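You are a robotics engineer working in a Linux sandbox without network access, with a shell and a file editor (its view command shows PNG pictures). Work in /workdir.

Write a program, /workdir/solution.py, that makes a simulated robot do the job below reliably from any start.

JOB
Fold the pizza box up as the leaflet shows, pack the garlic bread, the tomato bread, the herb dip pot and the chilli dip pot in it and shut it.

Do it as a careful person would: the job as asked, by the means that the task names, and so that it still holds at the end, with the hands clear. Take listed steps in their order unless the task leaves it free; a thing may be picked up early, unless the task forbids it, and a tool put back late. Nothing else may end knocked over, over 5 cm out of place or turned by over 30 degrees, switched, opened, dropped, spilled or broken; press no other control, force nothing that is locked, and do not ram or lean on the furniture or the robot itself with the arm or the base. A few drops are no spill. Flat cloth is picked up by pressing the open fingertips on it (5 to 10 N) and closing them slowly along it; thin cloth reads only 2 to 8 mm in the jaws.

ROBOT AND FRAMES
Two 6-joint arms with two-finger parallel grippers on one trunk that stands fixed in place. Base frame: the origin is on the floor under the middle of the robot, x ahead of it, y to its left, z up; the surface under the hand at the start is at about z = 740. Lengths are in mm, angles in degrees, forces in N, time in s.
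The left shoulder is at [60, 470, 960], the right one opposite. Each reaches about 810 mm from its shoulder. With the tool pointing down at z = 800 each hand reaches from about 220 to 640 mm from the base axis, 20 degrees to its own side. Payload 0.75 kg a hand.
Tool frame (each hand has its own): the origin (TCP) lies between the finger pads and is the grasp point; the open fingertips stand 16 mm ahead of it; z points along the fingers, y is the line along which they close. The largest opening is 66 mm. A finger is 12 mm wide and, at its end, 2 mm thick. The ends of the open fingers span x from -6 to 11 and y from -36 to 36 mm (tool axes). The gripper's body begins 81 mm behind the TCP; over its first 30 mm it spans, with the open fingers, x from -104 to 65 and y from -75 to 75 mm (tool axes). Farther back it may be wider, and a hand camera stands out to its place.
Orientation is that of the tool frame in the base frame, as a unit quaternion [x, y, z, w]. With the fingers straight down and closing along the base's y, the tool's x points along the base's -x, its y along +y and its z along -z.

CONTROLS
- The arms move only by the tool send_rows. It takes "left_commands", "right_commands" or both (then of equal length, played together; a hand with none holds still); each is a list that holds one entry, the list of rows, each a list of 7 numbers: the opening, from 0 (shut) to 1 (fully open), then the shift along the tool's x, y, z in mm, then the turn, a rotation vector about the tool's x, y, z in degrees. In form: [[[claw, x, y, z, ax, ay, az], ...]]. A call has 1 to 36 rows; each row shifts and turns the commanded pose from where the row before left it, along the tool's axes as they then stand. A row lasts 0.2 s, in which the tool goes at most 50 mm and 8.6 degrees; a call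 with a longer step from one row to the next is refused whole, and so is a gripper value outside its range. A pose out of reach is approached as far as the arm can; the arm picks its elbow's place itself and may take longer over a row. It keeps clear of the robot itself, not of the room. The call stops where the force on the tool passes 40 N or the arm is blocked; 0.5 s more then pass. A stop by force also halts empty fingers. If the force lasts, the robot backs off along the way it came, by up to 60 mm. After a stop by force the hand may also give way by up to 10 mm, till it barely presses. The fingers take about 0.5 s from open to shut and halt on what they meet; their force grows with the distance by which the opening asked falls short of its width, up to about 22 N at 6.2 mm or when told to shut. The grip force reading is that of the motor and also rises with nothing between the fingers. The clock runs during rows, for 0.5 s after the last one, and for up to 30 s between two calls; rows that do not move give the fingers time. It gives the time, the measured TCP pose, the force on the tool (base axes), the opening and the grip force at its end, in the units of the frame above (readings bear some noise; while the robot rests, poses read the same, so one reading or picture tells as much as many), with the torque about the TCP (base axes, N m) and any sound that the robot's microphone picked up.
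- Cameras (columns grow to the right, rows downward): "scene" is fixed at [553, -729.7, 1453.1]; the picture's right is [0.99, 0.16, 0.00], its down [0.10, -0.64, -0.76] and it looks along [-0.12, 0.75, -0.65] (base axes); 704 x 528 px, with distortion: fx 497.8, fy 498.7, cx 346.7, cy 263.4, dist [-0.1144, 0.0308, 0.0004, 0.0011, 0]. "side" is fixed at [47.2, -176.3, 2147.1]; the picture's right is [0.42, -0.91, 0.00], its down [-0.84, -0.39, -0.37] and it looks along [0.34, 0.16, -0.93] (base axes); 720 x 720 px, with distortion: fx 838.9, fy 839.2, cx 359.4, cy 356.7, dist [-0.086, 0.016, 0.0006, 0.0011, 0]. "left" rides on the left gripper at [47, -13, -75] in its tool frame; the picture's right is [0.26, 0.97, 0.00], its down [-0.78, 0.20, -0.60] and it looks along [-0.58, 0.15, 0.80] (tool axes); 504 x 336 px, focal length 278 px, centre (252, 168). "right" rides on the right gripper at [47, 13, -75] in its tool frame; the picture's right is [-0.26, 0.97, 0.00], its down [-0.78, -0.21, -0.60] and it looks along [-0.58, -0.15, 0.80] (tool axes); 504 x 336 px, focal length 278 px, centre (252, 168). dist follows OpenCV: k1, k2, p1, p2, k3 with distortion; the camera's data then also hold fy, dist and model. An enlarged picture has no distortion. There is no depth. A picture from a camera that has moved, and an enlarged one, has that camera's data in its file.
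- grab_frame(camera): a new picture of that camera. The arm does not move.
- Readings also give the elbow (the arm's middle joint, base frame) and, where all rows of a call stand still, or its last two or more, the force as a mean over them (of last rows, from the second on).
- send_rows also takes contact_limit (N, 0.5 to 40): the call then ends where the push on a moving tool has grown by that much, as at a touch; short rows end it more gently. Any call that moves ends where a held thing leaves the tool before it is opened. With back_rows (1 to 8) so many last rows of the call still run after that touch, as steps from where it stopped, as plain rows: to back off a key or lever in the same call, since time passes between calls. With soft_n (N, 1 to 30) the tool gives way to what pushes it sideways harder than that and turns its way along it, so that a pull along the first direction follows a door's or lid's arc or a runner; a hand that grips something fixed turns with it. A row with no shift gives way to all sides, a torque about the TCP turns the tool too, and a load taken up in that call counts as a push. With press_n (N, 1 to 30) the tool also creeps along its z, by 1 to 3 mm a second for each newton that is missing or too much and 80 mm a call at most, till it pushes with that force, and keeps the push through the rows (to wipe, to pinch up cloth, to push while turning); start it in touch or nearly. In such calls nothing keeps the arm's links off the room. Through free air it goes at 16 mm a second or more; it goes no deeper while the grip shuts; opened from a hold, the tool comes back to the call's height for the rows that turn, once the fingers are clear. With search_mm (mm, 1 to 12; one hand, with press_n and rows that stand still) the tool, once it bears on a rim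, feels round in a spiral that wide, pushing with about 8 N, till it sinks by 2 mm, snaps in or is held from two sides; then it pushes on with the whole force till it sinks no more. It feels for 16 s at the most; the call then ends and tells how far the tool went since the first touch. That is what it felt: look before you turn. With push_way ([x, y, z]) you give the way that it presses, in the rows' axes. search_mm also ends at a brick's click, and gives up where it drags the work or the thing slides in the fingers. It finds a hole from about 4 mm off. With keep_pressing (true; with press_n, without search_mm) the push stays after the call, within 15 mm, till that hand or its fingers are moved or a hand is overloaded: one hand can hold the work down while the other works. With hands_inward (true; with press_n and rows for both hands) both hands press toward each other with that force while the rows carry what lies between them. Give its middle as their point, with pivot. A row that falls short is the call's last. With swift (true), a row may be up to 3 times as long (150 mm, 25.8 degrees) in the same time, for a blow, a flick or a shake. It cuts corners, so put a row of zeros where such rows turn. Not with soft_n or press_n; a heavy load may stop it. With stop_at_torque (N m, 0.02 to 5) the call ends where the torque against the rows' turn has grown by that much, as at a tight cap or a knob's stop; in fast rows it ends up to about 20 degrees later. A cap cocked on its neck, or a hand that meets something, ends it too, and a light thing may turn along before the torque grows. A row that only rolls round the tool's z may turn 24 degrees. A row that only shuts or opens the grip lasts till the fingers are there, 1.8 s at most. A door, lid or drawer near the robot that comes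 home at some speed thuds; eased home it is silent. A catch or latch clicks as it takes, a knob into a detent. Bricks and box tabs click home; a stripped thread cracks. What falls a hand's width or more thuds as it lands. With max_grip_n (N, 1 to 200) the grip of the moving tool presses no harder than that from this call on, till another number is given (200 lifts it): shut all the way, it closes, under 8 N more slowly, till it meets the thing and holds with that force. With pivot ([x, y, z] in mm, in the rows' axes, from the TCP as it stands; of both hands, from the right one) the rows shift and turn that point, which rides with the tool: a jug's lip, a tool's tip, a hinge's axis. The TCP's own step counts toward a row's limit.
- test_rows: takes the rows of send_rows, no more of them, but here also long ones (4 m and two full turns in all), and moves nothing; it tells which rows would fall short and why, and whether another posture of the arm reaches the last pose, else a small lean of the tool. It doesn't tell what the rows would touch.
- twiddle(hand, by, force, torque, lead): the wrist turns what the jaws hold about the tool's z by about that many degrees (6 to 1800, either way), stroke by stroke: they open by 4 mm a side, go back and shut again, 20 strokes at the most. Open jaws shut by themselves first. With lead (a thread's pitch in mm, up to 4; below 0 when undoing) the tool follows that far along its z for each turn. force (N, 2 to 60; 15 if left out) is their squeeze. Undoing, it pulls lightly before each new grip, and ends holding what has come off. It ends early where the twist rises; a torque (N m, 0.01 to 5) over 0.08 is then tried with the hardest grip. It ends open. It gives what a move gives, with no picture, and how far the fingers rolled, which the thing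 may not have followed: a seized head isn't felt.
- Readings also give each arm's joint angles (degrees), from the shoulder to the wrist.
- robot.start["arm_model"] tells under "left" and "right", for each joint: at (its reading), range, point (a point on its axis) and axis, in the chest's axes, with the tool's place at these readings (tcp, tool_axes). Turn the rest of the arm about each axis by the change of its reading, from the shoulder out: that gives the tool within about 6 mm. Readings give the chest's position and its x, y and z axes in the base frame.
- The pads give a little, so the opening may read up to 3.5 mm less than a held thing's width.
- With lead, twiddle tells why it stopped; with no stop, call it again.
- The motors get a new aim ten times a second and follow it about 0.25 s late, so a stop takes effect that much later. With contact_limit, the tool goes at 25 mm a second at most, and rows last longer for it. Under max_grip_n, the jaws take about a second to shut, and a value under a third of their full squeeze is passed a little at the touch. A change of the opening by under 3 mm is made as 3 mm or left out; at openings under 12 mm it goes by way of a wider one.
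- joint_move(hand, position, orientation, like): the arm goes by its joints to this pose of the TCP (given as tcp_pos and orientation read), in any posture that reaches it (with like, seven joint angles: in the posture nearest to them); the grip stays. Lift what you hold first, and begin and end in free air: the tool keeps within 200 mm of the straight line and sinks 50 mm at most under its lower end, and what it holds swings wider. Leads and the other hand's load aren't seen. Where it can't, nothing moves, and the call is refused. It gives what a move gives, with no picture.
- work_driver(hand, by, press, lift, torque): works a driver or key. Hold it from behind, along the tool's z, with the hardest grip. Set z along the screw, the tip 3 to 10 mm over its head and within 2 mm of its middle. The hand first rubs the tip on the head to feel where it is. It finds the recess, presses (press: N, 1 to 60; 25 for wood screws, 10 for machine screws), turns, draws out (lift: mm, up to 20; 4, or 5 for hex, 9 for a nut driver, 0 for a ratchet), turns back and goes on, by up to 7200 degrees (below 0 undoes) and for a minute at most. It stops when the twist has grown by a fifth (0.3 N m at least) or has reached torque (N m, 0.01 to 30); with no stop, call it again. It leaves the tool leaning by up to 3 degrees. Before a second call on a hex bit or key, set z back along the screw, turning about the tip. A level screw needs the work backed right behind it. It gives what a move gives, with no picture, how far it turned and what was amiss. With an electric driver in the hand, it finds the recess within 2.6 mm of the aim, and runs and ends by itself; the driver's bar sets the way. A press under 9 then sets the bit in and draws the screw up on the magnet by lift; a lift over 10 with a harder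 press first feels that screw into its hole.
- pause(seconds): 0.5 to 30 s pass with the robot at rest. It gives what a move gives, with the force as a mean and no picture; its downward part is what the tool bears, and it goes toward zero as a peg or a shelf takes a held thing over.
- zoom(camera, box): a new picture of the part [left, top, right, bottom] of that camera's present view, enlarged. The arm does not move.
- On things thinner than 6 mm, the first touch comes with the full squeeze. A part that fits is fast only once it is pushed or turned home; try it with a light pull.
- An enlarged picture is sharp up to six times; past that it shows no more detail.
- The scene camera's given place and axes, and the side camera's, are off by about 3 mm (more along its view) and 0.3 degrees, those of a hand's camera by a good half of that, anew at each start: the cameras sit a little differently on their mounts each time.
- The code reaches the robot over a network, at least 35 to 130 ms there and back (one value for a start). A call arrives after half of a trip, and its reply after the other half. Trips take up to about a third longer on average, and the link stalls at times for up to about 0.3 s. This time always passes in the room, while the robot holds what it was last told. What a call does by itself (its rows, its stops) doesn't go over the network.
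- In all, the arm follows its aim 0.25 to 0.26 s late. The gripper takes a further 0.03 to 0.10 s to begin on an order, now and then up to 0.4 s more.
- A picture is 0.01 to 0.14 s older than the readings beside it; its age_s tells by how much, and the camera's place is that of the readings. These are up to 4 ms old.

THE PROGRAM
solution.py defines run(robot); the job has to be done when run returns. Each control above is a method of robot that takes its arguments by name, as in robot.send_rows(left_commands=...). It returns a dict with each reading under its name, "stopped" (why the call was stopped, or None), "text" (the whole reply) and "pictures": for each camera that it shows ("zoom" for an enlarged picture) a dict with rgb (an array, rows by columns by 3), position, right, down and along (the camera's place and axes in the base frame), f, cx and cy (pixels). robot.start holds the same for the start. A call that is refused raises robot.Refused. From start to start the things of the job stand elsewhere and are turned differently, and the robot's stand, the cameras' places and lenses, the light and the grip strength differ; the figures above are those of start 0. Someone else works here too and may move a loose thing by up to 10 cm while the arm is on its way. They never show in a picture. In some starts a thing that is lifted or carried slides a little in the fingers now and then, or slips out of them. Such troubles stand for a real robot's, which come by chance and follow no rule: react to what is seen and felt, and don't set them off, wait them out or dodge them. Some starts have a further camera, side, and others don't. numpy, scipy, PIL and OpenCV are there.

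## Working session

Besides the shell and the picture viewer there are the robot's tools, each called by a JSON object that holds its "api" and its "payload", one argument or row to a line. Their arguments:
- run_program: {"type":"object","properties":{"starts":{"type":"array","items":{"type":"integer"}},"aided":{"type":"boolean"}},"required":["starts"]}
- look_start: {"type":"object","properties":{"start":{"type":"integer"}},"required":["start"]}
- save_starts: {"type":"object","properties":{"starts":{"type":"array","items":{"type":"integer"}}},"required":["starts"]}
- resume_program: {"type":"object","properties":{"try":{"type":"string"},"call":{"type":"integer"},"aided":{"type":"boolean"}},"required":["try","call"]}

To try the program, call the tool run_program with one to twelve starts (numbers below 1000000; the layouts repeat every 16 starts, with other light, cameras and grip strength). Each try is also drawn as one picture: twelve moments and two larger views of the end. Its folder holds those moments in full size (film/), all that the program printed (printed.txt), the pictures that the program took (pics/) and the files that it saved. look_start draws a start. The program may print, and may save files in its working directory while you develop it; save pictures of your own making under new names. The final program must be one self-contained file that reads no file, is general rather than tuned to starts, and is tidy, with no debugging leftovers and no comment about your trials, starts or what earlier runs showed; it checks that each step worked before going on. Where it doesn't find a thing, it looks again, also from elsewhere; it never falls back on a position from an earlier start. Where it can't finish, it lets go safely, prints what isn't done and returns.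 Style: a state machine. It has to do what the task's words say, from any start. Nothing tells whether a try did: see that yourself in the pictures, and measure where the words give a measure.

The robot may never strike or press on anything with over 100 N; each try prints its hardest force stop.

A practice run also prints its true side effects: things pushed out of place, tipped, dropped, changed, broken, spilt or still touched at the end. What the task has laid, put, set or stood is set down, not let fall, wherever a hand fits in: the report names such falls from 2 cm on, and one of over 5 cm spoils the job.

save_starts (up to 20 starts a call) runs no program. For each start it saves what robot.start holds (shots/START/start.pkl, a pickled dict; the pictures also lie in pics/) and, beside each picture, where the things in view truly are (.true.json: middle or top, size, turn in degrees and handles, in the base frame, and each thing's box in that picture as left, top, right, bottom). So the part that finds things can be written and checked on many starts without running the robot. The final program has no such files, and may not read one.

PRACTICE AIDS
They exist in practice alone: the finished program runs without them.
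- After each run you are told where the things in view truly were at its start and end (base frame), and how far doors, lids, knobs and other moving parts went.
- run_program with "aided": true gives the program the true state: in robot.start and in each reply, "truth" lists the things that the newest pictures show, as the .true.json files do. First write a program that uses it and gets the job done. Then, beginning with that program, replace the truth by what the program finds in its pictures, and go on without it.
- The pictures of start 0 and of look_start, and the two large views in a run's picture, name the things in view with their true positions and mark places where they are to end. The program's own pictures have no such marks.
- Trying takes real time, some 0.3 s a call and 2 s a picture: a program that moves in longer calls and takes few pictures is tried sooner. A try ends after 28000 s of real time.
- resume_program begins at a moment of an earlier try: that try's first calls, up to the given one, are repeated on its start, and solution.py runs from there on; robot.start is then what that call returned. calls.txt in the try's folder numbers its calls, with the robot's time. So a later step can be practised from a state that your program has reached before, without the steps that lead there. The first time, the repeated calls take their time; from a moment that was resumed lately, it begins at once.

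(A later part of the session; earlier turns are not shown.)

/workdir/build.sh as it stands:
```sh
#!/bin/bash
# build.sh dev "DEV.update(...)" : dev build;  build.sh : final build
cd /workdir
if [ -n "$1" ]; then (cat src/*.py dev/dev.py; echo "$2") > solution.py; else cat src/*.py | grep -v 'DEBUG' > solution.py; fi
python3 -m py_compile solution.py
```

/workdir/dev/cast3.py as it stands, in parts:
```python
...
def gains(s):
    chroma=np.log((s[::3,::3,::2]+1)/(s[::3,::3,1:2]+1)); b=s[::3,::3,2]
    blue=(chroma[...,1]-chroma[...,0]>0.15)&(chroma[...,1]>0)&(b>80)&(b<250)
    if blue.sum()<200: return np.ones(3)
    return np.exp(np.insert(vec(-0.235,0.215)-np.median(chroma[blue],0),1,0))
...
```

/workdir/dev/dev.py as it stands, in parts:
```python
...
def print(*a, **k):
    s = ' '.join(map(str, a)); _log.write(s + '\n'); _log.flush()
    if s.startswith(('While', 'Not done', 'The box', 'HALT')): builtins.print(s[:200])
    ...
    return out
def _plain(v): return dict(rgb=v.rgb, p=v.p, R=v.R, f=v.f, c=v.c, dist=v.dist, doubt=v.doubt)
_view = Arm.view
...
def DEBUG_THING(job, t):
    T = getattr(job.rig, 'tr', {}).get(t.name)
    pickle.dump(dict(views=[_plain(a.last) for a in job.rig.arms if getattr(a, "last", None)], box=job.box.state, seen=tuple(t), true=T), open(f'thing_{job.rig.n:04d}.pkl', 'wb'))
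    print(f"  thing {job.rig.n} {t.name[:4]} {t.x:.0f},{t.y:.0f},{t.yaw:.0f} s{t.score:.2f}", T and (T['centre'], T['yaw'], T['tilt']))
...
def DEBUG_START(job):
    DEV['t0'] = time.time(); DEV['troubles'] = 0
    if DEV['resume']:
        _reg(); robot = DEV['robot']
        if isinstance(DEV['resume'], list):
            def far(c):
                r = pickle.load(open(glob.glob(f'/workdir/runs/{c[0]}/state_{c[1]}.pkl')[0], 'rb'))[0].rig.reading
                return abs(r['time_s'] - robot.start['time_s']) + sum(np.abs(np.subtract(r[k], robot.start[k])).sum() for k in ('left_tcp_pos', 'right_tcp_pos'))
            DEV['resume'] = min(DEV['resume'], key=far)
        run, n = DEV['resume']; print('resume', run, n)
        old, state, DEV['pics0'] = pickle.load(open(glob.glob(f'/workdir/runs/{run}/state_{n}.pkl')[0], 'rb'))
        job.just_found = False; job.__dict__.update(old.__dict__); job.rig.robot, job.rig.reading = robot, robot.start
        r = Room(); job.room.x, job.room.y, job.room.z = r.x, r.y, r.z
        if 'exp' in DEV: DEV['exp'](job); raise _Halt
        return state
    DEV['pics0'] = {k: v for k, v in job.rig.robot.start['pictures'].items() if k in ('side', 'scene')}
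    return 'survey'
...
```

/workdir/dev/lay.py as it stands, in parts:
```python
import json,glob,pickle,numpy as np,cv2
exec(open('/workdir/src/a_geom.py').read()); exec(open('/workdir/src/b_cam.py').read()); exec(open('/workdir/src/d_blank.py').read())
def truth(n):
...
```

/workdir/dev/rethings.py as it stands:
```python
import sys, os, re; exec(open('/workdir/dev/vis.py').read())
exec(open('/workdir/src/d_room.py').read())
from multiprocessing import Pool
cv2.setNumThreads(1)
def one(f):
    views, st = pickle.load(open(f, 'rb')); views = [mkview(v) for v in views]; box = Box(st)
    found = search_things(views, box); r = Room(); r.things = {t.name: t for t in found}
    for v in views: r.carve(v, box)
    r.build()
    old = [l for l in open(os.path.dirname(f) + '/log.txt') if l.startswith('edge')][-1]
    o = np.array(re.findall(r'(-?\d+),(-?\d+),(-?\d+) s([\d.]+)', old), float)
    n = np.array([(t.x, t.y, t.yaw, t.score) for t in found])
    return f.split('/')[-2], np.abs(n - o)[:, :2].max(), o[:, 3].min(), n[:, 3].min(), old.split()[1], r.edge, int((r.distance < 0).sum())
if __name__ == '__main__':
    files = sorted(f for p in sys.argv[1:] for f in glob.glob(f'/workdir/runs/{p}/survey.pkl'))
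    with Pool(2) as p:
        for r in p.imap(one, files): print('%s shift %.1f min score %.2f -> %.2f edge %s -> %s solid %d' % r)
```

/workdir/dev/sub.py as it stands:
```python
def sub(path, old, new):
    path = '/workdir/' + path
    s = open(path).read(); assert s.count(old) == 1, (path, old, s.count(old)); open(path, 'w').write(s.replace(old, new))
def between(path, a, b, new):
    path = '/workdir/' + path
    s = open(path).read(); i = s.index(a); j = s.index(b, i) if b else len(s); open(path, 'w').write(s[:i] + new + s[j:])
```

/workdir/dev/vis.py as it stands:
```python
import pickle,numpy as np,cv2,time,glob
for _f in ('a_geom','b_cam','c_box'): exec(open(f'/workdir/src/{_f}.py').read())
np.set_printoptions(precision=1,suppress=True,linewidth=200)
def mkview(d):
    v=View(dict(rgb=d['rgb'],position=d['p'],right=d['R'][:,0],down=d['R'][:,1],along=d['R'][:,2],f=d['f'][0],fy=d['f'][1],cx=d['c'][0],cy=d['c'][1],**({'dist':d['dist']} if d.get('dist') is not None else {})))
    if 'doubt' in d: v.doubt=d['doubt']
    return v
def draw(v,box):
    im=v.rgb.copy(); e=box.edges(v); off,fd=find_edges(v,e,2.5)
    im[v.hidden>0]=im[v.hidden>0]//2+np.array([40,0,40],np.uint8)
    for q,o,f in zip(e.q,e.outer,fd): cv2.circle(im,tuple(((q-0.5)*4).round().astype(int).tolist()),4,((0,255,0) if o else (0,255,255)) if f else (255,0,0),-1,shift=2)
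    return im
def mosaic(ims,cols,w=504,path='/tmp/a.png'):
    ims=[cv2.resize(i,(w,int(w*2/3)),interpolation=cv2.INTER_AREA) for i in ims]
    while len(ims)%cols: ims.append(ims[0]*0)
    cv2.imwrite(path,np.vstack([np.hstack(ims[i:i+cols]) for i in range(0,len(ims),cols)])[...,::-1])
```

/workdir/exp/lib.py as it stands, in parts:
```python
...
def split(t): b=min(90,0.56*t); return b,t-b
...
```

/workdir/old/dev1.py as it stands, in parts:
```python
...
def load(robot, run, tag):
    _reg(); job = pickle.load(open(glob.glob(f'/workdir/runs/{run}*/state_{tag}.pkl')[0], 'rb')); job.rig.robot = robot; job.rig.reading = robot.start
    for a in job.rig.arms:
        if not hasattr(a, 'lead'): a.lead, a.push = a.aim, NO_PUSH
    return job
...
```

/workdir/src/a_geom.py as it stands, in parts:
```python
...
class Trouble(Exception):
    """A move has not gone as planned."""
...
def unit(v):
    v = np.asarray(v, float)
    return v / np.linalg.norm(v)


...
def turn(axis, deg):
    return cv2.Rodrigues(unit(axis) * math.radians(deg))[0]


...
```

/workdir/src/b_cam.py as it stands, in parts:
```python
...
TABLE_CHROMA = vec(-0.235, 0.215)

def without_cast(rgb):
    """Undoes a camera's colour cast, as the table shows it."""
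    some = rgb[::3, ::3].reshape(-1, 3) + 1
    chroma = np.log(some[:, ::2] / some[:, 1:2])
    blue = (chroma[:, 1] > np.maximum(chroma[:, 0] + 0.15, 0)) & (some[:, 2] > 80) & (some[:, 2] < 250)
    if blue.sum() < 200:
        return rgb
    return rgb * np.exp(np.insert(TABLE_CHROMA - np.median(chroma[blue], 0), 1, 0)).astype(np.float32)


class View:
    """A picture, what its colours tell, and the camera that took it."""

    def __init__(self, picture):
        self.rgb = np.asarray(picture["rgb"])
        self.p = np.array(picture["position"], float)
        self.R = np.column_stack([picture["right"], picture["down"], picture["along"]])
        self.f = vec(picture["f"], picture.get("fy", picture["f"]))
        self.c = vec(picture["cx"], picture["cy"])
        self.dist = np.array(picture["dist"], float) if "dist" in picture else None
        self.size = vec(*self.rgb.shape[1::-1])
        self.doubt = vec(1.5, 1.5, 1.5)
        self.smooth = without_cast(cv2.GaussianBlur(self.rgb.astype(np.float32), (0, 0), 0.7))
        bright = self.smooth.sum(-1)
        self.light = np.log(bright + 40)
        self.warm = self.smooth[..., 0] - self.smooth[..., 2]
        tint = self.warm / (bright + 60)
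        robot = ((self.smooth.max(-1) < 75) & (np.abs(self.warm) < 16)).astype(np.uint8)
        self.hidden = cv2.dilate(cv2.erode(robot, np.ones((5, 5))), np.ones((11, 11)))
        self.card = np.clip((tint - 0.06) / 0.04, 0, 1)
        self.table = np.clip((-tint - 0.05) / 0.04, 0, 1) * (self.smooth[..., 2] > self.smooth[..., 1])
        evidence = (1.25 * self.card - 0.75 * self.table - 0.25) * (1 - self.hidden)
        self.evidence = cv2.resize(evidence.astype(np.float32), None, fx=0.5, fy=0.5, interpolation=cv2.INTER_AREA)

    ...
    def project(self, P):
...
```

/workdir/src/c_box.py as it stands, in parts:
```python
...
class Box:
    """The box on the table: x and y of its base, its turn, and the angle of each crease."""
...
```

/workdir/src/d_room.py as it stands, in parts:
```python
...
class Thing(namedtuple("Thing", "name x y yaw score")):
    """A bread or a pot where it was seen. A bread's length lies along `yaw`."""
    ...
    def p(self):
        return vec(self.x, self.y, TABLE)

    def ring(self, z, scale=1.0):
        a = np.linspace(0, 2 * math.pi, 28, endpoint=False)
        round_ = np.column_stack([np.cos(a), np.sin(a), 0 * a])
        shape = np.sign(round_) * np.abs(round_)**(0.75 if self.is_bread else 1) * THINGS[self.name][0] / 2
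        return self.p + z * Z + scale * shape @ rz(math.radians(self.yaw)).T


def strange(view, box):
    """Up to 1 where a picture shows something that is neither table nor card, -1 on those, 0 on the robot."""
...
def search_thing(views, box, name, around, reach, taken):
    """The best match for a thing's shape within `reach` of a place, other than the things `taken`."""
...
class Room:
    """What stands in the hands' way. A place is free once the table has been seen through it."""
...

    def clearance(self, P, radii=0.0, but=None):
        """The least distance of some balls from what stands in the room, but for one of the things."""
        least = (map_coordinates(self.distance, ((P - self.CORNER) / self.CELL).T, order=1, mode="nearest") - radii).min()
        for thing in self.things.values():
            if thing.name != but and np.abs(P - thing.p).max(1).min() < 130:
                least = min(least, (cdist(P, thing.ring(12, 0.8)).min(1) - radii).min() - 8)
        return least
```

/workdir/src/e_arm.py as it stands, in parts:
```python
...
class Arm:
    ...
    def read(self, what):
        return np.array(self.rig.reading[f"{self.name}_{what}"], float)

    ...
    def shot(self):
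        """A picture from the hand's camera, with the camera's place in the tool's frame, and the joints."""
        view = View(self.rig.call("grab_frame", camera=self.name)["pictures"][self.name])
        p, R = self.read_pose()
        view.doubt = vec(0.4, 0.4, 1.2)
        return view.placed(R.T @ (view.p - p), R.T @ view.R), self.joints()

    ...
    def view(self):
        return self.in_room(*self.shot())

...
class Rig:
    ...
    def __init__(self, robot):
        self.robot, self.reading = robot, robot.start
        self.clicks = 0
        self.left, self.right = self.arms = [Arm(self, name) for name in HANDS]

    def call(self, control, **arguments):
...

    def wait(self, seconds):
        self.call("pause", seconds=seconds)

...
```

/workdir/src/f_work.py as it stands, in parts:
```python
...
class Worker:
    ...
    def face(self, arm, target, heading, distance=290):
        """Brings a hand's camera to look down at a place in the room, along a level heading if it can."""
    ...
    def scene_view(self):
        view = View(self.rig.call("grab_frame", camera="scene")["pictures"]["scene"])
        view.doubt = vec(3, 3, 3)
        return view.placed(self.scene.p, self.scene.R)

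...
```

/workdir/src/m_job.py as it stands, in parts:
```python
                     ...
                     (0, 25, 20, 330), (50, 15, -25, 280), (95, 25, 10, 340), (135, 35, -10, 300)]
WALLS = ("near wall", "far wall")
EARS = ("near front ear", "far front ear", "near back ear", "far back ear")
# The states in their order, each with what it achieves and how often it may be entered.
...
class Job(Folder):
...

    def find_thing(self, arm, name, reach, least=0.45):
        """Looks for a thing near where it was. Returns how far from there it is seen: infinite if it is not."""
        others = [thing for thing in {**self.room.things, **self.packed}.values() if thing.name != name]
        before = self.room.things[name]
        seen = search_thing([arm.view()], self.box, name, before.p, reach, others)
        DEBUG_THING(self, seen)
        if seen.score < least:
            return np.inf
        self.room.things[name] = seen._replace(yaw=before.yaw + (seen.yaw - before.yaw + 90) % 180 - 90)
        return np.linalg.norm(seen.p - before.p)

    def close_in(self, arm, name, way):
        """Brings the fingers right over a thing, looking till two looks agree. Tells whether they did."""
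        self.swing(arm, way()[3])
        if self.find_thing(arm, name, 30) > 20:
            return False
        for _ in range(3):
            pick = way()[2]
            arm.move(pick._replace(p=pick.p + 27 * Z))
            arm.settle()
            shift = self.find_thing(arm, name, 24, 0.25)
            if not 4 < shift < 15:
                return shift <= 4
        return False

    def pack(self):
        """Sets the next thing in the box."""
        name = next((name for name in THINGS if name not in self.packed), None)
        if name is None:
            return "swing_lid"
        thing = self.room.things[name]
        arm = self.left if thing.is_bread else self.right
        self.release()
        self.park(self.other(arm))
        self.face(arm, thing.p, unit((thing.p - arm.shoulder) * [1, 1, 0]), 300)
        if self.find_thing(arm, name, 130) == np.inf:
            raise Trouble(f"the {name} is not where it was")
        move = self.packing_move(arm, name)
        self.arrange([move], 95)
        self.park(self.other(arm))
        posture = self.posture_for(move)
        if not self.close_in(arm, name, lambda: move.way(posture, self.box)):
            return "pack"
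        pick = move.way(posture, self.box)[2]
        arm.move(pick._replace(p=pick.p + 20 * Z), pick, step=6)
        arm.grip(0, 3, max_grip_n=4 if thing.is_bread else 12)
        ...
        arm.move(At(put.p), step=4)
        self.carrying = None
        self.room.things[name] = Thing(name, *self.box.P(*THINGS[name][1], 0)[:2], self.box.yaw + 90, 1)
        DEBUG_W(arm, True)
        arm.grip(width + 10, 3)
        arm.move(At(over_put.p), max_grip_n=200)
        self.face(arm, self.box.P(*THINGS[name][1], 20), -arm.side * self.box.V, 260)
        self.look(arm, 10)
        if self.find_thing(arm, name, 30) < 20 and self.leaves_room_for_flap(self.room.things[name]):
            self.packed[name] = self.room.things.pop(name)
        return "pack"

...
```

View /tmp/a.png

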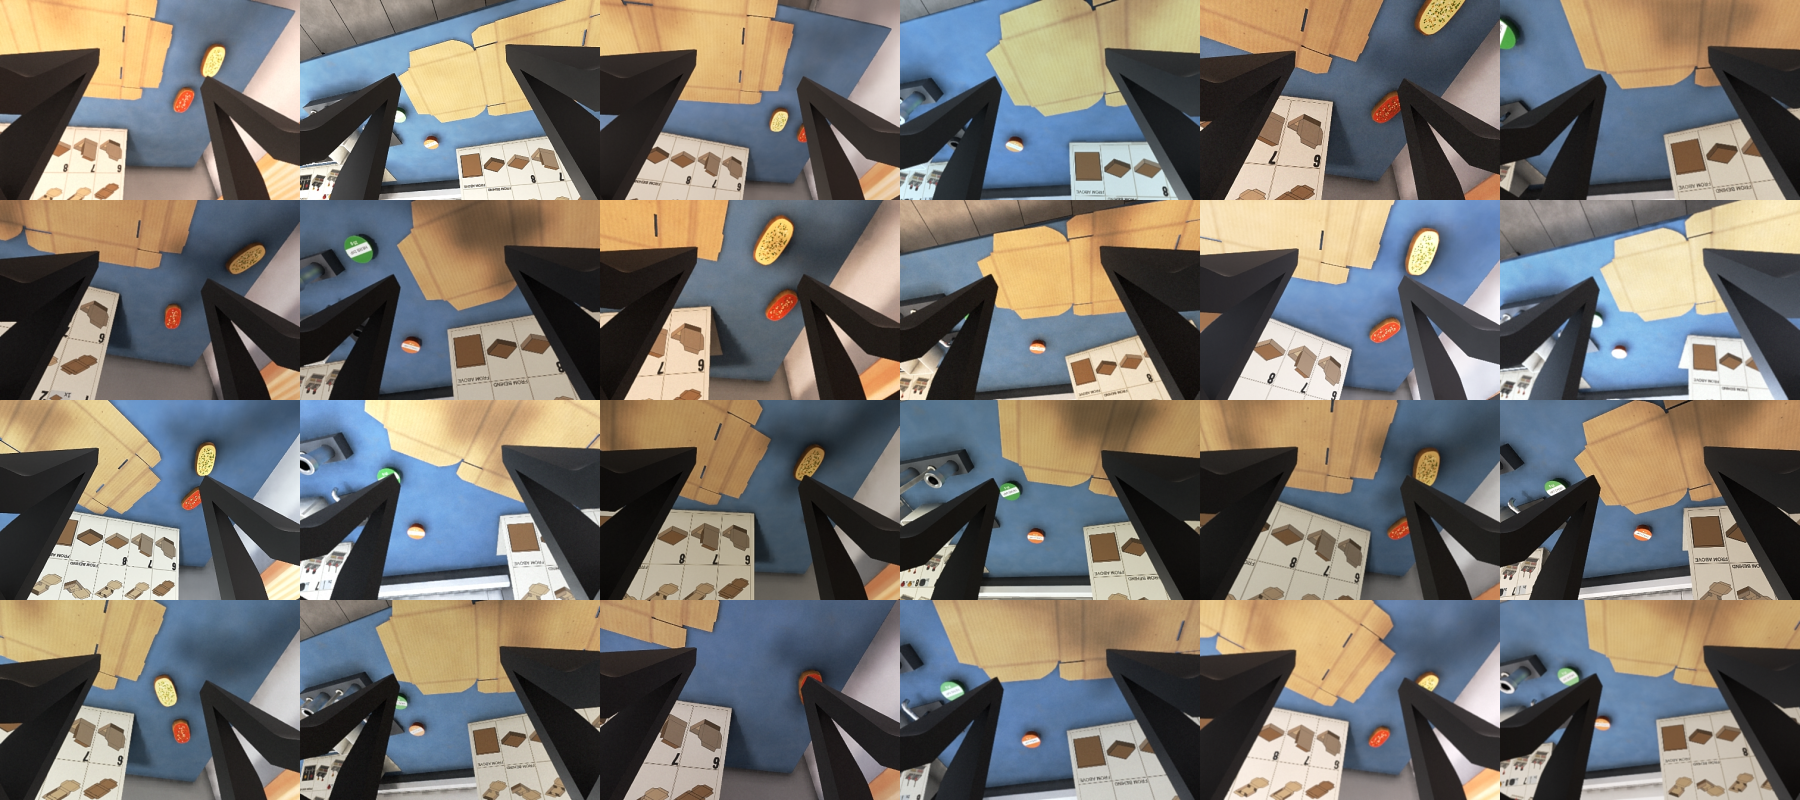

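```bash
cd /workdir; cat > dev/thingview.py <<'E'
import sys, os, re; exec(open('/workdir/dev/vis.py').read())
exec(open('/workdir/src/d_room.py').read())
ims=[]
for a in sys.argv[1:]:
    r,n=a.split(':'); d=pickle.load(open(glob.glob(f'/workdir/runs/{r}/thing_{int(n):04d}.pkl')[0],'rb'))
    t=Thing(*d['seen']); v=mkview(d['views'][0 if t.is_bread else -1]); box=Box(d['box'])
    im=v.rgb.copy(); cv2.polylines(im,[v.project(t.ring(20)).astype(np.int32)],True,(0,255,0))
    s=strange(v,box); ims+=[im,np.dstack([((s+1)*127).astype(np.uint8)]*3)]
    print(a,t)
mosaic(ims,2)
E
python3 dev/thingview.py 129_start197:693 129_start197:753
```

```text
129_start197:693 Thing(name='chilli dip pot', x=np.float64(671.5), y=np.float64(-149.5), yaw=np.float64(0.0), score=np.float32(0.4341272))
129_start197:753 Thing(name='chilli dip pot', x=np.float64(775.5), y=np.float64(-147.0), yaw=np.float64(0.0), score=np.float32(0.41154596))
```

View /tmp/a.png

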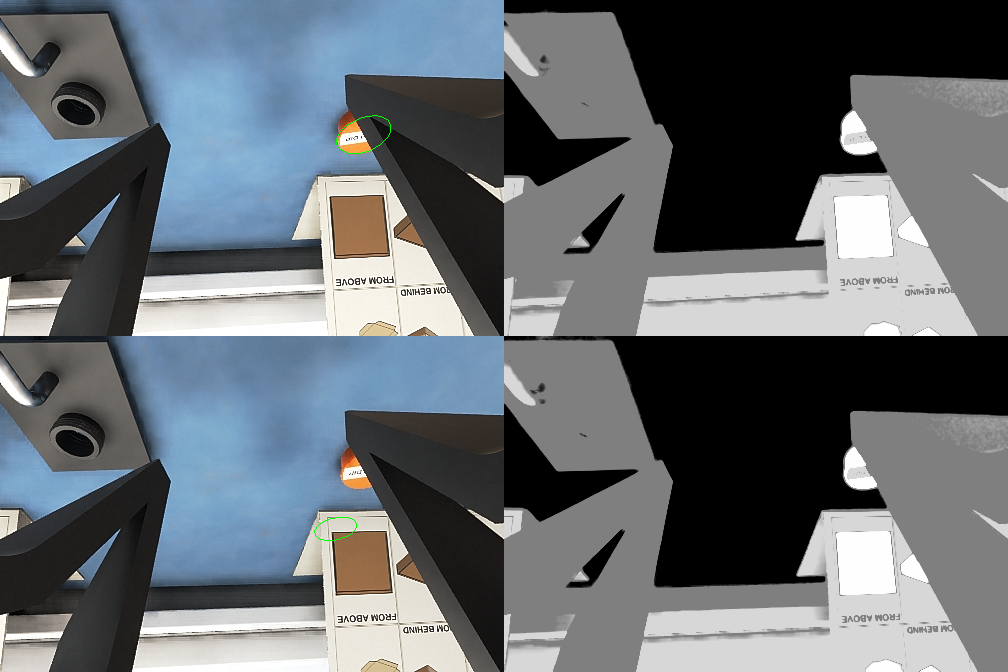

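```bash
cd /workdir; cat runs/{110,114,128,129}_*/log.txt | awk '/^== pack/{f=1;next} /^==/{f=0} f&&/^  thing/{print $5; f=0}' | sort | uniq -c | tr '\n' ' '; echo; for s in 129_start200 128_start196; do echo $s; grep -n -B8 -A6 "missed the front wall" runs/$s/log.txt | cut -c1-200; done; echo; grep -n -A12 "== check" runs/129_start205/log.txt | cut -c1-200;  grep -n -B8 -A12 "wings have not" runs/129_start207/log.txt | cut -c1-200
```

```text
      3 s0.41       1 s0.42       6 s0.43       1 s0.67       1 s0.79       2 s0.81       3 s0.82       6 s0.83       3 s0.84       2 s0.85       2 s0.86       1 s0.87       4 s0.88      10 s0.89      28 s0.90      32 s0.91      37 s0.92      25 s0.93      22 s0.94       7 s0.95       4 s0.96 
129_start200
157-== fold_wings @568 t=1244 real=870
158-  look 570 r 0.75/12 [409.8  94.1   0.2] err  
159-   w 2.0
160-  look 578 r 0.97/185 [399.6  88.7   2. ] err  nWg 67
161-== fold_wings @578 t=1269 real=889
162-slide [399.6  88.7   2. ] to [439. 125.   0.]
163-  look 582 l 0.91/50 [399.6  81.2   2. ] err  BW 15 lid -2
164-   pinch the front wall 4.9
165:While folding wings and flap: the left hand has missed the front wall
166-   at pinch < slide_box < arrange < prepare < press_over < fold_wings
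167-  look 595 * 0.91/537 [405.3  77.    2.2] err  
168-== fold_wings @595 t=1306 real=909
169-  look 599 r 1.00/26 [407.7  77.3   1.8] err  tip 6
170-   miss [-1.6 -1.8 -4.5] F [-0.9  2.   6.7]
171-  look 607 r 0.96/254 [404.3  77.3   2.4] err  nWg 100
128_start196
126-== fold_wings @463 t=1045 real=951
127-  look 465 r 0.97/39 [387.9  77.5  -1.9] err  
128-   miss [-3.1 -4.2 -6.7] F [6.3 0.  6.3]
129-  look 473 r 0.96/201 [387.2  78.1  -1.9] err  fWg 105
130-== fold_wings @473 t=1076 real=976
131-slide [387.2  78.1  -1.9] to [400.  80.   0.]
132-  look 477 l 0.88/50 [386.1  67.6  -2. ] err  BW 15 lid -2
133-   pinch the front wall 0.0
134:While folding wings and flap: the left hand has missed the front wall
135-   at pinch < slide_box < arrange < prepare < pry < fold_wings
136-  look 490 * 0.95/568 [388.8  66.4  -1.5] err  
137-== fold_wings @490 t=1113 real=1000
138-   posture right 7 0
139-  look 494 r 1.00/28 [391.   65.9  -1.7] err  tip 6
140-   w 60.0 47.5 47.5

218:== check @754 t=1594 real=1134
219-  look 758 r 0.53/137 [421.2 122.5   0.2] err  BW 95 lid 66
220-While the last check: the box does not look as expected
221-   at look < inspect < check
222-  look 768 * 0.92/549 [422.6 122.7   0.1] err  BW 86 lid 91
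223:== check @768 t=1632 real=1152
224-  look 771 r 0.90/292 [421.6 122.4   0.3] err  BW 87 lid 90
225-The box is folded, packed and shut.
195-slide [375.8 112.3   1.1] to [420. 170.   0.]
196-  look 670 l 1.00/27 [374.9 111.5   0.9] err  
197-   pinch the front wall 8.3
198-  look 678 l 0.94/94 [421.3 170.5  -0.3] err  
199-  look 680 l 0.93/26 [420.6 171.7  -0.4] err  
200-   pinch the front wall 8.3
201-== shut @693 t=1491 real=1080
202-  look 695 l 0.76/41 [441.2 189.8  -1.9] err  BW 66 lid 60
203:While shutting the lid: the wings have not entered the box
204-   at press_lid_shut < shut
205-  look 709 * 0.97/376 [451.3 238.6  -4.8] err  BW 44 lid 19 nWg 83 fWg 104
206-== shut @709 t=1525 real=1105
207-== swing_lid @709 t=1525 real=1105
208-== fold_wings @709 t=1525 real=1105
209-  look 713 r 0.92/22 [446.4 239.5  -3.9] err  tip 6
210-   miss [-4.7 -8.5 -4.2] F [-6.3 -7.1 16.5]
211-  look 721 r 0.98/222 [451.3 238.4  -4.6] err  nWg 107
212-== fold_wings @721 t=1563 real=1129
213-== lift_lid_off @721 t=1563 real=1129
214-  look 725 r 0.98/301 [451.  238.6  -4.7] err  BW 0 lid 3
215-slide [451.  238.6  -4.7] to [375.  65.   0.]
```

```bash
cd /workdir; cp -r src backup/src_129; cat > /tmp/e.py <<'E'
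exec(open('dev/sub.py').read())
between('src/b_cam.py', 'def without_cast', 'class View:', '''def colour_gain(rgb):
    """What undoes a camera's colour cast, from a picture that shows much of the table."""
    some = cv2.blur(np.asarray(rgb, np.float32), (3, 3)).reshape(-1, 3) + 1
    chroma = np.log(some[:, ::2] / some[:, 1:2])
    blue = (chroma[:, 1] > np.maximum(chroma[:, 0] + 0.18, 0)) & (some[:, 2] > 80) & (some[:, 2] < 250)
    if blue.mean() < 0.02:
        return 1
    return np.exp(np.insert(TABLE_CHROMA - np.median(chroma[blue], 0), 1, 0)).astype(np.float32)


''')
sub('src/b_cam.py', 'def __init__(self, picture):', 'def __init__(self, picture, gain=1):')
sub('src/b_cam.py', 'without_cast(cv2.GaussianBlur(self.rgb.astype(np.float32), (0, 0), 0.7))', 'gain * cv2.GaussianBlur(self.rgb.astype(np.float32), (0, 0), 0.7)')
sub('src/e_arm.py', 'view = View(self.rig.call("grab_frame", camera=self.name)["pictures"][self.name])', 'view = self.rig.view(self.name)')
sub('src/e_arm.py', '''        self.clicks = 0
''', '''        self.clicks = 0
        self.gains = {camera: colour_gain(picture["rgb"]) for camera, picture in robot.start["pictures"].items()}
''')
sub('src/e_arm.py', '''    def wait(self, seconds):''', '''    def view(self, camera):
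        return View(self.call("grab_frame", camera=camera)["pictures"][camera], self.gains[camera])

    def wait(self, seconds):''')
sub('src/f_work.py', 'view = View(self.rig.call("grab_frame", camera="scene")["pictures"]["scene"])', 'view = self.rig.view("scene")')
E
cat dev/sub.py; python3 /tmp/e.py; sed -n 1,25p src/b_cam.py; cat dev/dry.py
```

```text
def sub(path, old, new):
    path = '/workdir/' + path
    s = open(path).read(); assert s.count(old) == 1, (path, old, s.count(old)); open(path, 'w').write(s.replace(old, new))
def between(path, a, b, new):
    path = '/workdir/' + path
    s = open(path).read(); i = s.index(a); j = s.index(b, i) if b else len(s); open(path, 'w').write(s[:i] + new + s[j:])
# ------------------------------------------------------------------- cameras

# The logarithms of the blue table's red and blue over its green.
TABLE_CHROMA = vec(-0.235, 0.215)


def colour_gain(rgb):
    """What undoes a camera's colour cast, from a picture that shows much of the table."""
    some = cv2.blur(np.asarray(rgb, np.float32), (3, 3)).reshape(-1, 3) + 1
    chroma = np.log(some[:, ::2] / some[:, 1:2])
    blue = (chroma[:, 1] > np.maximum(chroma[:, 0] + 0.18, 0)) & (some[:, 2] > 80) & (some[:, 2] < 250)
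    if blue.mean() < 0.02:
        return 1
    return np.exp(np.insert(TABLE_CHROMA - np.median(chroma[blue], 0), 1, 0)).astype(np.float32)


class View:
    """A picture, what its colours tell, and the camera that took it."""

    def __init__(self, picture, gain=1):
        self.rgb = np.asarray(picture["rgb"])
        self.p = np.array(picture["position"], float)
        self.R = np.column_stack([picture["right"], picture["down"], picture["along"]])
        self.f = vec(picture["f"], picture.get("fy", picture["f"]))
        self.c = vec(picture["cx"], picture["cy"])
"""dry run of the planning from a saved state: dry.py run call [until]"""
import sys, os, glob, time
os.makedirs('/tmp/dry', exist_ok=True); os.chdir('/tmp/dry')
__name__ = 'devmod'
for f in sorted(glob.glob('/workdir/src/*.py')) + ['/workdir/dev/dev.py']: exec(compile(open(f).read(), f, 'exec'))
def print(*a, **k): builtins.print(*a)
DEV.update(resume=(sys.argv[1], int(sys.argv[2])), until=(sys.argv[3:] or [None])[0], max_trouble=0)
class Robot:
    class Refused(Exception): pass
    start = dict(time_s=0)
def call(self, control, **kw):
    self.n += 1
    if control == 'send_rows':
        for k, v in kw.items():
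            if k.endswith('commands'):
                rows = np.array(v[0]); assert len(rows) <= 36 and np.linalg.norm(rows[:, 1:4], axis=1).max() <= 50 and np.linalg.norm(rows[:, 4:], axis=1).max() <= 8.6
        self.reading['time_s'] += 0.2 * len(rows) + 0.5
    return dict(stopped=None, text='')
Rig.call = call
Arm.joints = lambda self: self.aim
def width(self):
    st = [f.name for f in traceback.extract_stack()]
    return self.gap if self.gap > 0 else 45 if 'pack' in st and 'slide_box' not in st else 60 if 'pry' in st else 8
Arm.width = width
Arm.read = lambda self, what: np.zeros(3)
def look(self, arm, leeway=4):
    self.rig.n += 1; self.box = self.box.folded({k: v[0] for k, v in self.unsure.items()}); self.unsure = {}
Worker.look = look
Job.find_thing = lambda self, *a: 0
_tabs = Folder.press_tabs_home
Folder.press_tabs_home = lambda self: _tabs(self) or self.unsure.update({"front wall": (88, 4), "wall top": (86, 4), "inner wall": (94, 6)})
DEBUG_TELL = DEBUG_SNAP = DEBUG_MISS = DEBUG_W = lambda *a: None
def DEBUG_STATE(job, state):
    print(f"== {state} @{job.rig.n} t={job.rig.reading['time_s']:.0f} cpu={time.time() - DEV['t0']:.0f}", job.box.state[:3])
    if state == DEV['until']: raise _Halt
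if os.environ.get('EXTRA'): exec(open(os.environ['EXTRA']).read())
run(Robot())
```

```bash
cd /workdir; cat > /tmp/e.py <<'E'
exec(open('dev/sub.py').read())
sub('src/m_job.py', '''WALLS = ("near wall", "far wall")
''', '''# The turn of the hand's heading, the camera's distance, how far from a thing's last place it seeks, and the least match.
SEEKING_VIEWS = [(0, 300, 130, 0.7), (60, 380, 130, 0.6), (-60, 380, 130, 0.5), (0, 480, 260, 0.45)]
WALLS = ("near wall", "far wall")
''')
between('src/m_job.py', '    def find_thing(self, arm', '    def close_in', '''    def find_thing(self, views, name, reach, least=0.45):
        """Looks for a thing near where it was. Returns how far from there it is seen: infinite if it is not."""
        others = [thing for thing in {**self.room.things, **self.packed}.values() if thing.name != name]
        before = self.room.things[name]
        seen = search_thing(views, self.box, name, before.p, reach, others)
        DEBUG_THING(self, seen)
        if seen.score < least or self.room.is_solid(seen.p + 10 * Z):
            return np.inf
        self.room.things[name] = seen._replace(yaw=before.yaw + (seen.yaw - before.yaw + 90) % 180 - 90)
        return np.linalg.norm(seen.p - before.p)

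    def seek(self, arm, name):
        """Looks for a thing from one side after another, till the pictures together show it clearly."""
        place, views = self.room.things[name].p, []
        for spin, distance, reach, least in SEEKING_VIEWS:
            self.face(arm, place, turn(Z, spin) @ unit((place - arm.shoulder) * [1, 1, 0]), distance)
            views.append(arm.view())
            if self.find_thing(views, name, reach, least) < np.inf:
                return
        raise Trouble(f"the {name} is nowhere to be seen")

''')
sub('src/m_job.py', 'if self.find_thing(arm, name, 30) > 20:', 'if self.find_thing([arm.view()], name, 30) > 20:')
sub('src/m_job.py', 'self.find_thing(arm, name, 24, 0.25)', 'self.find_thing([arm.view()], name, 24, 0.25)')
sub('src/m_job.py', 'self.find_thing(arm, name, 30) < 20', 'self.find_thing([arm.view()], name, 30) < 20')
sub('src/m_job.py', '''        self.face(arm, thing.p, unit((thing.p - arm.shoulder) * [1, 1, 0]), 300)
        if self.find_thing(arm, name, 130) == np.inf:
            raise Trouble(f"the {name} is not where it was")
''', '''        self.seek(arm, name)
''')
sub('src/d_room.py', '''    def clearance(self, P, radii=0.0, but=None):
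        """The least distance of some balls from what stands in the room, but for one of the things."""
        least = (map_coordinates(self.distance, ((P - self.CORNER) / self.CELL).T, order=1, mode="nearest") - radii).min()
''', '''    def distances(self, P):
        return map_coordinates(self.distance, ((P - self.CORNER) / self.CELL).T, order=1, mode="nearest")

    def is_solid(self, p):
        return self.distances(p[None])[0] < 0

    def clearance(self, P, radii=0.0, but=None):
        """The least distance of some balls from what stands in the room, but for one of the things."""
        least = (self.distances(P) - radii).min()
''')
sub('dev/dev.py', "dist=v.dist, doubt=v.doubt)", "dist=v.dist, doubt=v.doubt, gain=v.gain)\n_vinit = View.__init__\ndef _vi(self, picture, gain=1): _vinit(self, picture, gain); self.gain = gain\nView.__init__ = _vi")
sub('dev/dev.py', "        r = Room(); job.room.x", "        if not hasattr(job.rig, 'gains'): job.rig.gains = {c: colour_gain(cv2.imread(glob.glob(f'/workdir/runs/{run}')[0] + f'/pics/000_{c}.png')[..., ::-1]) for c in ('left', 'right', 'scene')}\n        r = Room(); job.room.x")
sub('dev/vis.py', "if d.get('dist') is not None else {})))", "if d.get('dist') is not None else {})), d['gain'] if 'gain' in d else gain if gain is not None else colour_gain(d['rgb']))")
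sub('dev/vis.py', "def mkview(d):", "def gains(run): return [colour_gain(cv2.imread(f'{run}/pics/000_{c}.png')[..., ::-1]) for c in ('left', 'right', 'scene')]\ndef mkview(d, gain=None):")
sub('dev/rethings.py', "views = [mkview(v) for v in views];", "G = gains(os.path.dirname(f)); cam = ([0]*8+[1]*8+[2]+[0]*3+[1]*3) if len(views) == 23 else None; views = [mkview(v, G[cam[i]] if cam else None) for i, v in enumerate(views)];")
sub('dev/dry.py', "Job.find_thing = lambda self, *a: 0", "Job.find_thing = lambda self, *a: 0\nArm.view = lambda self: None")
E
python3 /tmp/e.py; time python3 dev/rethings.py '129_*' '128_*' '114_*'
```

```text
114_start176 shift 1.0 min score 0.69 -> 0.70 edge 275.0 -> 275.0 solid 99853
114_start177 shift 0.5 min score 0.72 -> 0.72 edge 215.0 -> 215.0 solid 105638
114_start178 shift 1.0 min score 0.72 -> 0.73 edge 205.0 -> 205.0 solid 116312
114_start179 shift 0.5 min score 0.67 -> 0.68 edge 265.0 -> 265.0 solid 93092
114_start180 shift 1.0 min score 0.76 -> 0.76 edge 255.0 -> 255.0 solid 106021
114_start181 shift 0.5 min score 0.74 -> 0.74 edge 305.0 -> 305.0 solid 91123
114_start182 shift 0.5 min score 0.75 -> 0.76 edge 325.0 -> 315.0 solid 80634
114_start183 shift 0.5 min score 0.71 -> 0.72 edge 215.0 -> 215.0 solid 104451
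114_start184 shift 1.0 min score 0.70 -> 0.68 edge 315.0 -> 315.0 solid 92638
114_start185 shift 0.5 min score 0.73 -> 0.75 edge 205.0 -> 205.0 solid 122720
114_start188 shift 0.5 min score 0.68 -> 0.69 edge 315.0 -> 315.0 solid 93120
114_start190 shift 1.0 min score 0.74 -> 0.73 edge 265.0 -> 265.0 solid 105828
128_start186 shift 1.0 min score 0.72 -> 0.74 edge 215.0 -> 215.0 solid 90193
128_start187 shift 0.5 min score 0.71 -> 0.71 edge 315.0 -> 315.0 solid 96335
128_start189 shift 0.5 min score 0.76 -> 0.76 edge 215.0 -> 215.0 solid 110836
128_start191 shift 0.5 min score 0.74 -> 0.74 edge 215.0 -> 215.0 solid 114106
128_start192 shift 1.0 min score 0.79 -> 0.80 edge 265.0 -> 265.0 solid 82280
128_start193 shift 0.5 min score 0.69 -> 0.69 edge 215.0 -> 215.0 solid 95408
128_start194 shift 1.0 min score 0.68 -> 0.68 edge 215.0 -> 215.0 solid 113017
128_start195 shift 0.5 min score 0.72 -> 0.73 edge 275.0 -> 275.0 solid 95717
128_start196 shift 0.5 min score 0.75 -> 0.74 edge 265.0 -> 265.0 solid 99333
128_start197 shift 1.0 min score 0.59 -> 0.74 edge 315.0 -> 315.0 solid 90961
128_start198 shift 0.5 min score 0.74 -> 0.74 edge 305.0 -> 305.0 solid 93253
128_start199 shift 0.5 min score 0.73 -> 0.73 edge 205.0 -> 205.0 solid 108672
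129_start197 shift 0.5 min score 0.74 -> 0.74 edge 315.0 -> 315.0 solid 90920
129_start200 shift 0.0 min score 0.65 -> 0.65 edge 315.0 -> 315.0 solid 95353
129_start201 shift 0.5 min score 0.77 -> 0.77 edge 215.0 -> 215.0 solid 111822
129_start202 shift 0.5 min score 0.78 -> 0.78 edge 205.0 -> 205.0 solid 92197
129_start203 shift 0.5 min score 0.72 -> 0.72 edge 315.0 -> 315.0 solid 98073
129_start204 shift 0.5 min score 0.70 -> 0.70 edge 95.0 -> 315.0 solid 96113
129_start205 shift 0.5 min score 0.75 -> 0.76 edge 215.0 -> 215.0 solid 107335
129_start206 shift 0.5 min score 0.79 -> 0.79 edge 255.0 -> 255.0 solid 107655
129_start207 shift 0.5 min score 0.77 -> 0.77 edge 215.0 -> 215.0 solid 112312
129_start208 shift 0.5 min score 0.76 -> 0.76 edge 265.0 -> 265.0 solid 97720
129_start209 shift 0.5 min score 0.66 -> 0.66 edge 215.0 -> 215.0 solid 98421
129_start210 shift 1.0 min score 0.73 -> 0.74 edge 225.0 -> 225.0 solid 87001
real	4m54.076s
user	9m27.317s
sys	0m8.928s
```

```bash
cd /workdir; grep -l "no place for the box" runs/{110,114,128,129}_*/log.txt; python3 - <<'E'
import glob,re,numpy as np
for f in sorted(glob.glob('/workdir/runs/11[04]_*/log.txt')+glob.glob('/workdir/runs/12[89]_*/log.txt')):
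    L=open(f).read().split('\n'); e=[l for l in L if l.startswith('edge')]
    if not e: continue
    pos={n:np.array([int(x),int(y)]) for n,x,y in re.findall(r'(\w{4}) (-?\d+),(-?\d+),',e[-1])}
    seen={}; out=[]
    for l in L:
        m=re.match(r'  thing (\d+) (\w{4}) (-?\d+),(-?\d+),\S+ s(\S+)',l)
        if m:
            n=m[2]; seen[n]=seen.get(n,0)+1; p=np.array([int(m[3]),int(m[4])])
            d=np.linalg.norm(p-pos[n])
            if seen[n]<=3 and (d>15 or float(m[5])<0.45) and not (seen[n]==3 and False): out.append(f'{n}#{seen[n]} {d:.0f} s{m[5]}')
            if float(m[5])>0.45: pos[n]=p
    if out: print(f.split('/')[-2], out)
E
```

```text
runs/110_start174/log.txt
runs/129_start204/log.txt
110_start169 ['toma#3 105 s0.01']
110_start171 ['chil#3 73 s-0.00']
114_start176 ['garl#3 67 s0.09']
114_start179 ['herb#3 54 s0.06']
114_start183 ['chil#3 53 s0.20']
114_start188 ['garl#3 52 s0.34']
128_start196 ['toma#3 87 s0.02']
129_start197 ['chil#3 97 s-0.00']
129_start201 ['garl#3 103 s0.00']
129_start208 ['chil#3 75 s-0.04']
```

```bash
cd /workdir; python3 dev/dry.py 129_start197 691 2>&1 | tail -12 | cut -c1-150; ./build.sh dev "DEV.update(max_trouble=99, resume=('129_start197', 691))"
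```

```text
resume 129_start197 691
== pack @691 t=0 cpu=0 [412.   54.   -0.1]
== pack @707 t=40 cpu=5 [412.   54.   -0.1]
== swing_lid @707 t=40 cpu=5 [412.   54.   -0.1]
slide [412.   54.   -0.1] to [419. 215.   0.]
   pinch the front wall 8
   pinch the front wall 8
== shut @733 t=92 cpu=6 [419. 215.   0.]
== shut @744 t=121 cpu=6 [419. 215.   0.]
== check @744 t=121 cpu=6 [419. 215.   0.]
The box is folded, packed and shut.
```

{"api": "resume_program", "payload": {
  "try": "runs/129_start197",
  "call": 691
}}

```text
start 197: the program ran to its end; ended at 1666 s after 70 calls; force stops 0; side effects: none; picture: runs/130_start197/film.png
truly, at the start (base frame, mm): pizza box middle [481.0, 116.0, 741.0], turned -179.0 degrees; garlic bread middle [457.0, 434.0, 750.0], turned -86.0 degrees; pizza box inside top [481.0, 114.0, 743.0], turned -179.0 degrees; tomato bread middle [592.0, 399.0, 750.0], turned -94.0 degrees; herb dip pot middle [540.0, -309.0, 751.0], turned -72.0 degrees; chilli dip pot middle [693.0, -250.0, 751.0], turned -72.0 degrees; pizza box right front ear middle [363.0, 236.0, 741.0], turned to -0.0 degrees (shut 90.0, open 0.0); pizza box right back ear middle [368.0, -7.0, 741.0], turned to 0.0 degrees (shut 90.0, open 0.0); pizza box right side middle [365.0, 114.0, 741.0], turned to 0.0 degrees (shut 90.0, open 0.0); pizza box front wall middle [479.0, 237.0, 741.0], turned to -0.0 degrees (shut 90.0, open 0.0); pizza box right lid wing middle [380.0, -126.0, 741.0], turned to 0.0 degrees (shut 90.0, open 0.0); pizza box wall top middle [478.0, 264.0, 741.0], turned to -0.0 degrees (shut 90.0, open 0.0); pizza box inner wall middle [478.0, 291.0, 741.0], turned to 0.0 degrees (shut 90.0, open 0.0); pizza box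 back wall middle [483.0, -5.0, 741.0], turned to -0.0 degrees (shut 90.0, open 0.0); pizza box lid middle [486.0, -120.0, 741.0], turned to 0.0 degrees (shut 90.0, open 0.0); pizza box left front ear middle [594.0, 240.0, 741.0], turned to -0.0 degrees (shut 90.0, open 0.0)
truly, at the end (base frame, mm): pizza box middle [425.0, 211.0, 741.0], turned -178.0 degrees; garlic bread middle [457.0, 237.0, 753.0], turned -177.0 degrees; tomato bread middle [386.0, 242.0, 753.0], turned 4.0 degrees; herb dip pot middle [465.0, 159.0, 754.0], turned -129.0 degrees; chilli dip pot middle [394.0, 154.0, 754.0], turned -15.0 degrees; pump barrel middle [455.0, -492.0, 794.0], turned -90.0 degrees; pump plunger middle [455.0, -438.0, 811.0], turned -90.0 degrees; pump barrel middle [455.0, -382.0, 794.0], turned -90.0 degrees; pump plunger middle [455.0, -548.0, 811.0], turned -90.0 degrees; pizza box wall top middle [422.0, 305.0, 790.0], turned to 83.2 degrees (shut 90.0, open 0.0); pizza box right front ear middle [360.0, 303.0, 766.0], turned to 89.6 degrees (shut 90.0, open 0.0); pizza box front wall middle [422.0, 308.0, 766.0], turned to 89.4 degrees (shut 90.0, open 0.0); pizza box inner wall middle [423.0, 301.0, 767.0], turned to 95.9 degrees (shut 90.0, open 0.0); pizza box lid flap middle [423.0, 297.0, 763.0], turned to 86.9 degrees (shut 90.0, open 0.0); pizza box left front ear middle [485.0, 306.0, 766.0], turned to 89.6 degrees (shut 90.0, open 0.0); pizza box right side middle [334.0, 208.0, 766.0], turned to 89.8 degrees (shut 90.0, open 0.0)
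truly, parts that move: pizza box right front ear turns from 90 (shut) to 0 (open) degrees: -0 at the start, -40.6 to 153.7 on the way, 89.6 at the end; pizza box right back ear turns from 90 (shut) to 0 (open) degrees: 0 at the start, -40.5 to 151.1 on the way, 89.5 at the end; pizza box right side turns from 90 (shut) to 0 (open) degrees: 0 at the start, 0 to 149.8 on the way, 89.8 at the end; pizza box front wall turns from 90 (shut) to 0 (open) degrees: -0 at the start, -0.2 to 90.6 on the way, 89.4 at the end; pizza box right lid wing turns from 90 (shut) to 0 (open) degrees: 0 at the start, 0 to 163.7 on the way, 87.8 at the end; pizza box wall top turns from 90 (shut) to 0 (open) degrees: -0 at the start, -0.1 to 97.5 on the way, 83.2 at the end; pizza box inner wall turns from 90 (shut) to 0 (open) degrees: 0 at the start, -3.5 to 107 on the way, 95.9 at the end; pizza box back wall turns from 90 (shut) to 0 (open) degrees: -0 at the start, -0.8 to 90.6 on the way, 88.9 at the end
The box is folded, packed and shut.
```

```bash
cd /workdir; cut -c1-150 runs/130_start197/log.txt | head -20; ./build.sh dev "DEV.update(max_trouble=99)"
```

```text
resume 129_start197 691
== pack @691 t=1504 real=0
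  thing 693 chil 670,-150,0 s0.43 None
  thing 695 chil 670,-150,0 s0.82 None
   posture right 8 17
  thing 697 chil 669,-148,0 s0.83 None
  thing 702 chil 670,-148,0 s0.81 None
   w 49.5
  look 706 l 0.97/95 [412.   53.7  -0.1] err  
   w 49.2
  look 718 r 1.00/190 [411.9  54.   -0. ] err  
  thing 719 chil 380,5,0 s0.87 None
== pack @719 t=1552 real=31
== swing_lid @719 t=1552 real=31
slide [411.9  54.   -0. ] to [419. 215.   0.]
  look 722 l 0.98/57 [411.8  52.9  -0.3] err  
   pinch the front wall 8.2
  look 730 l 0.94/108 [420.9 219.1   0.5] err  
  look 732 l 0.98/59 [420.3 218.3   0.4] err  
   pinch the front wall 8.2
```

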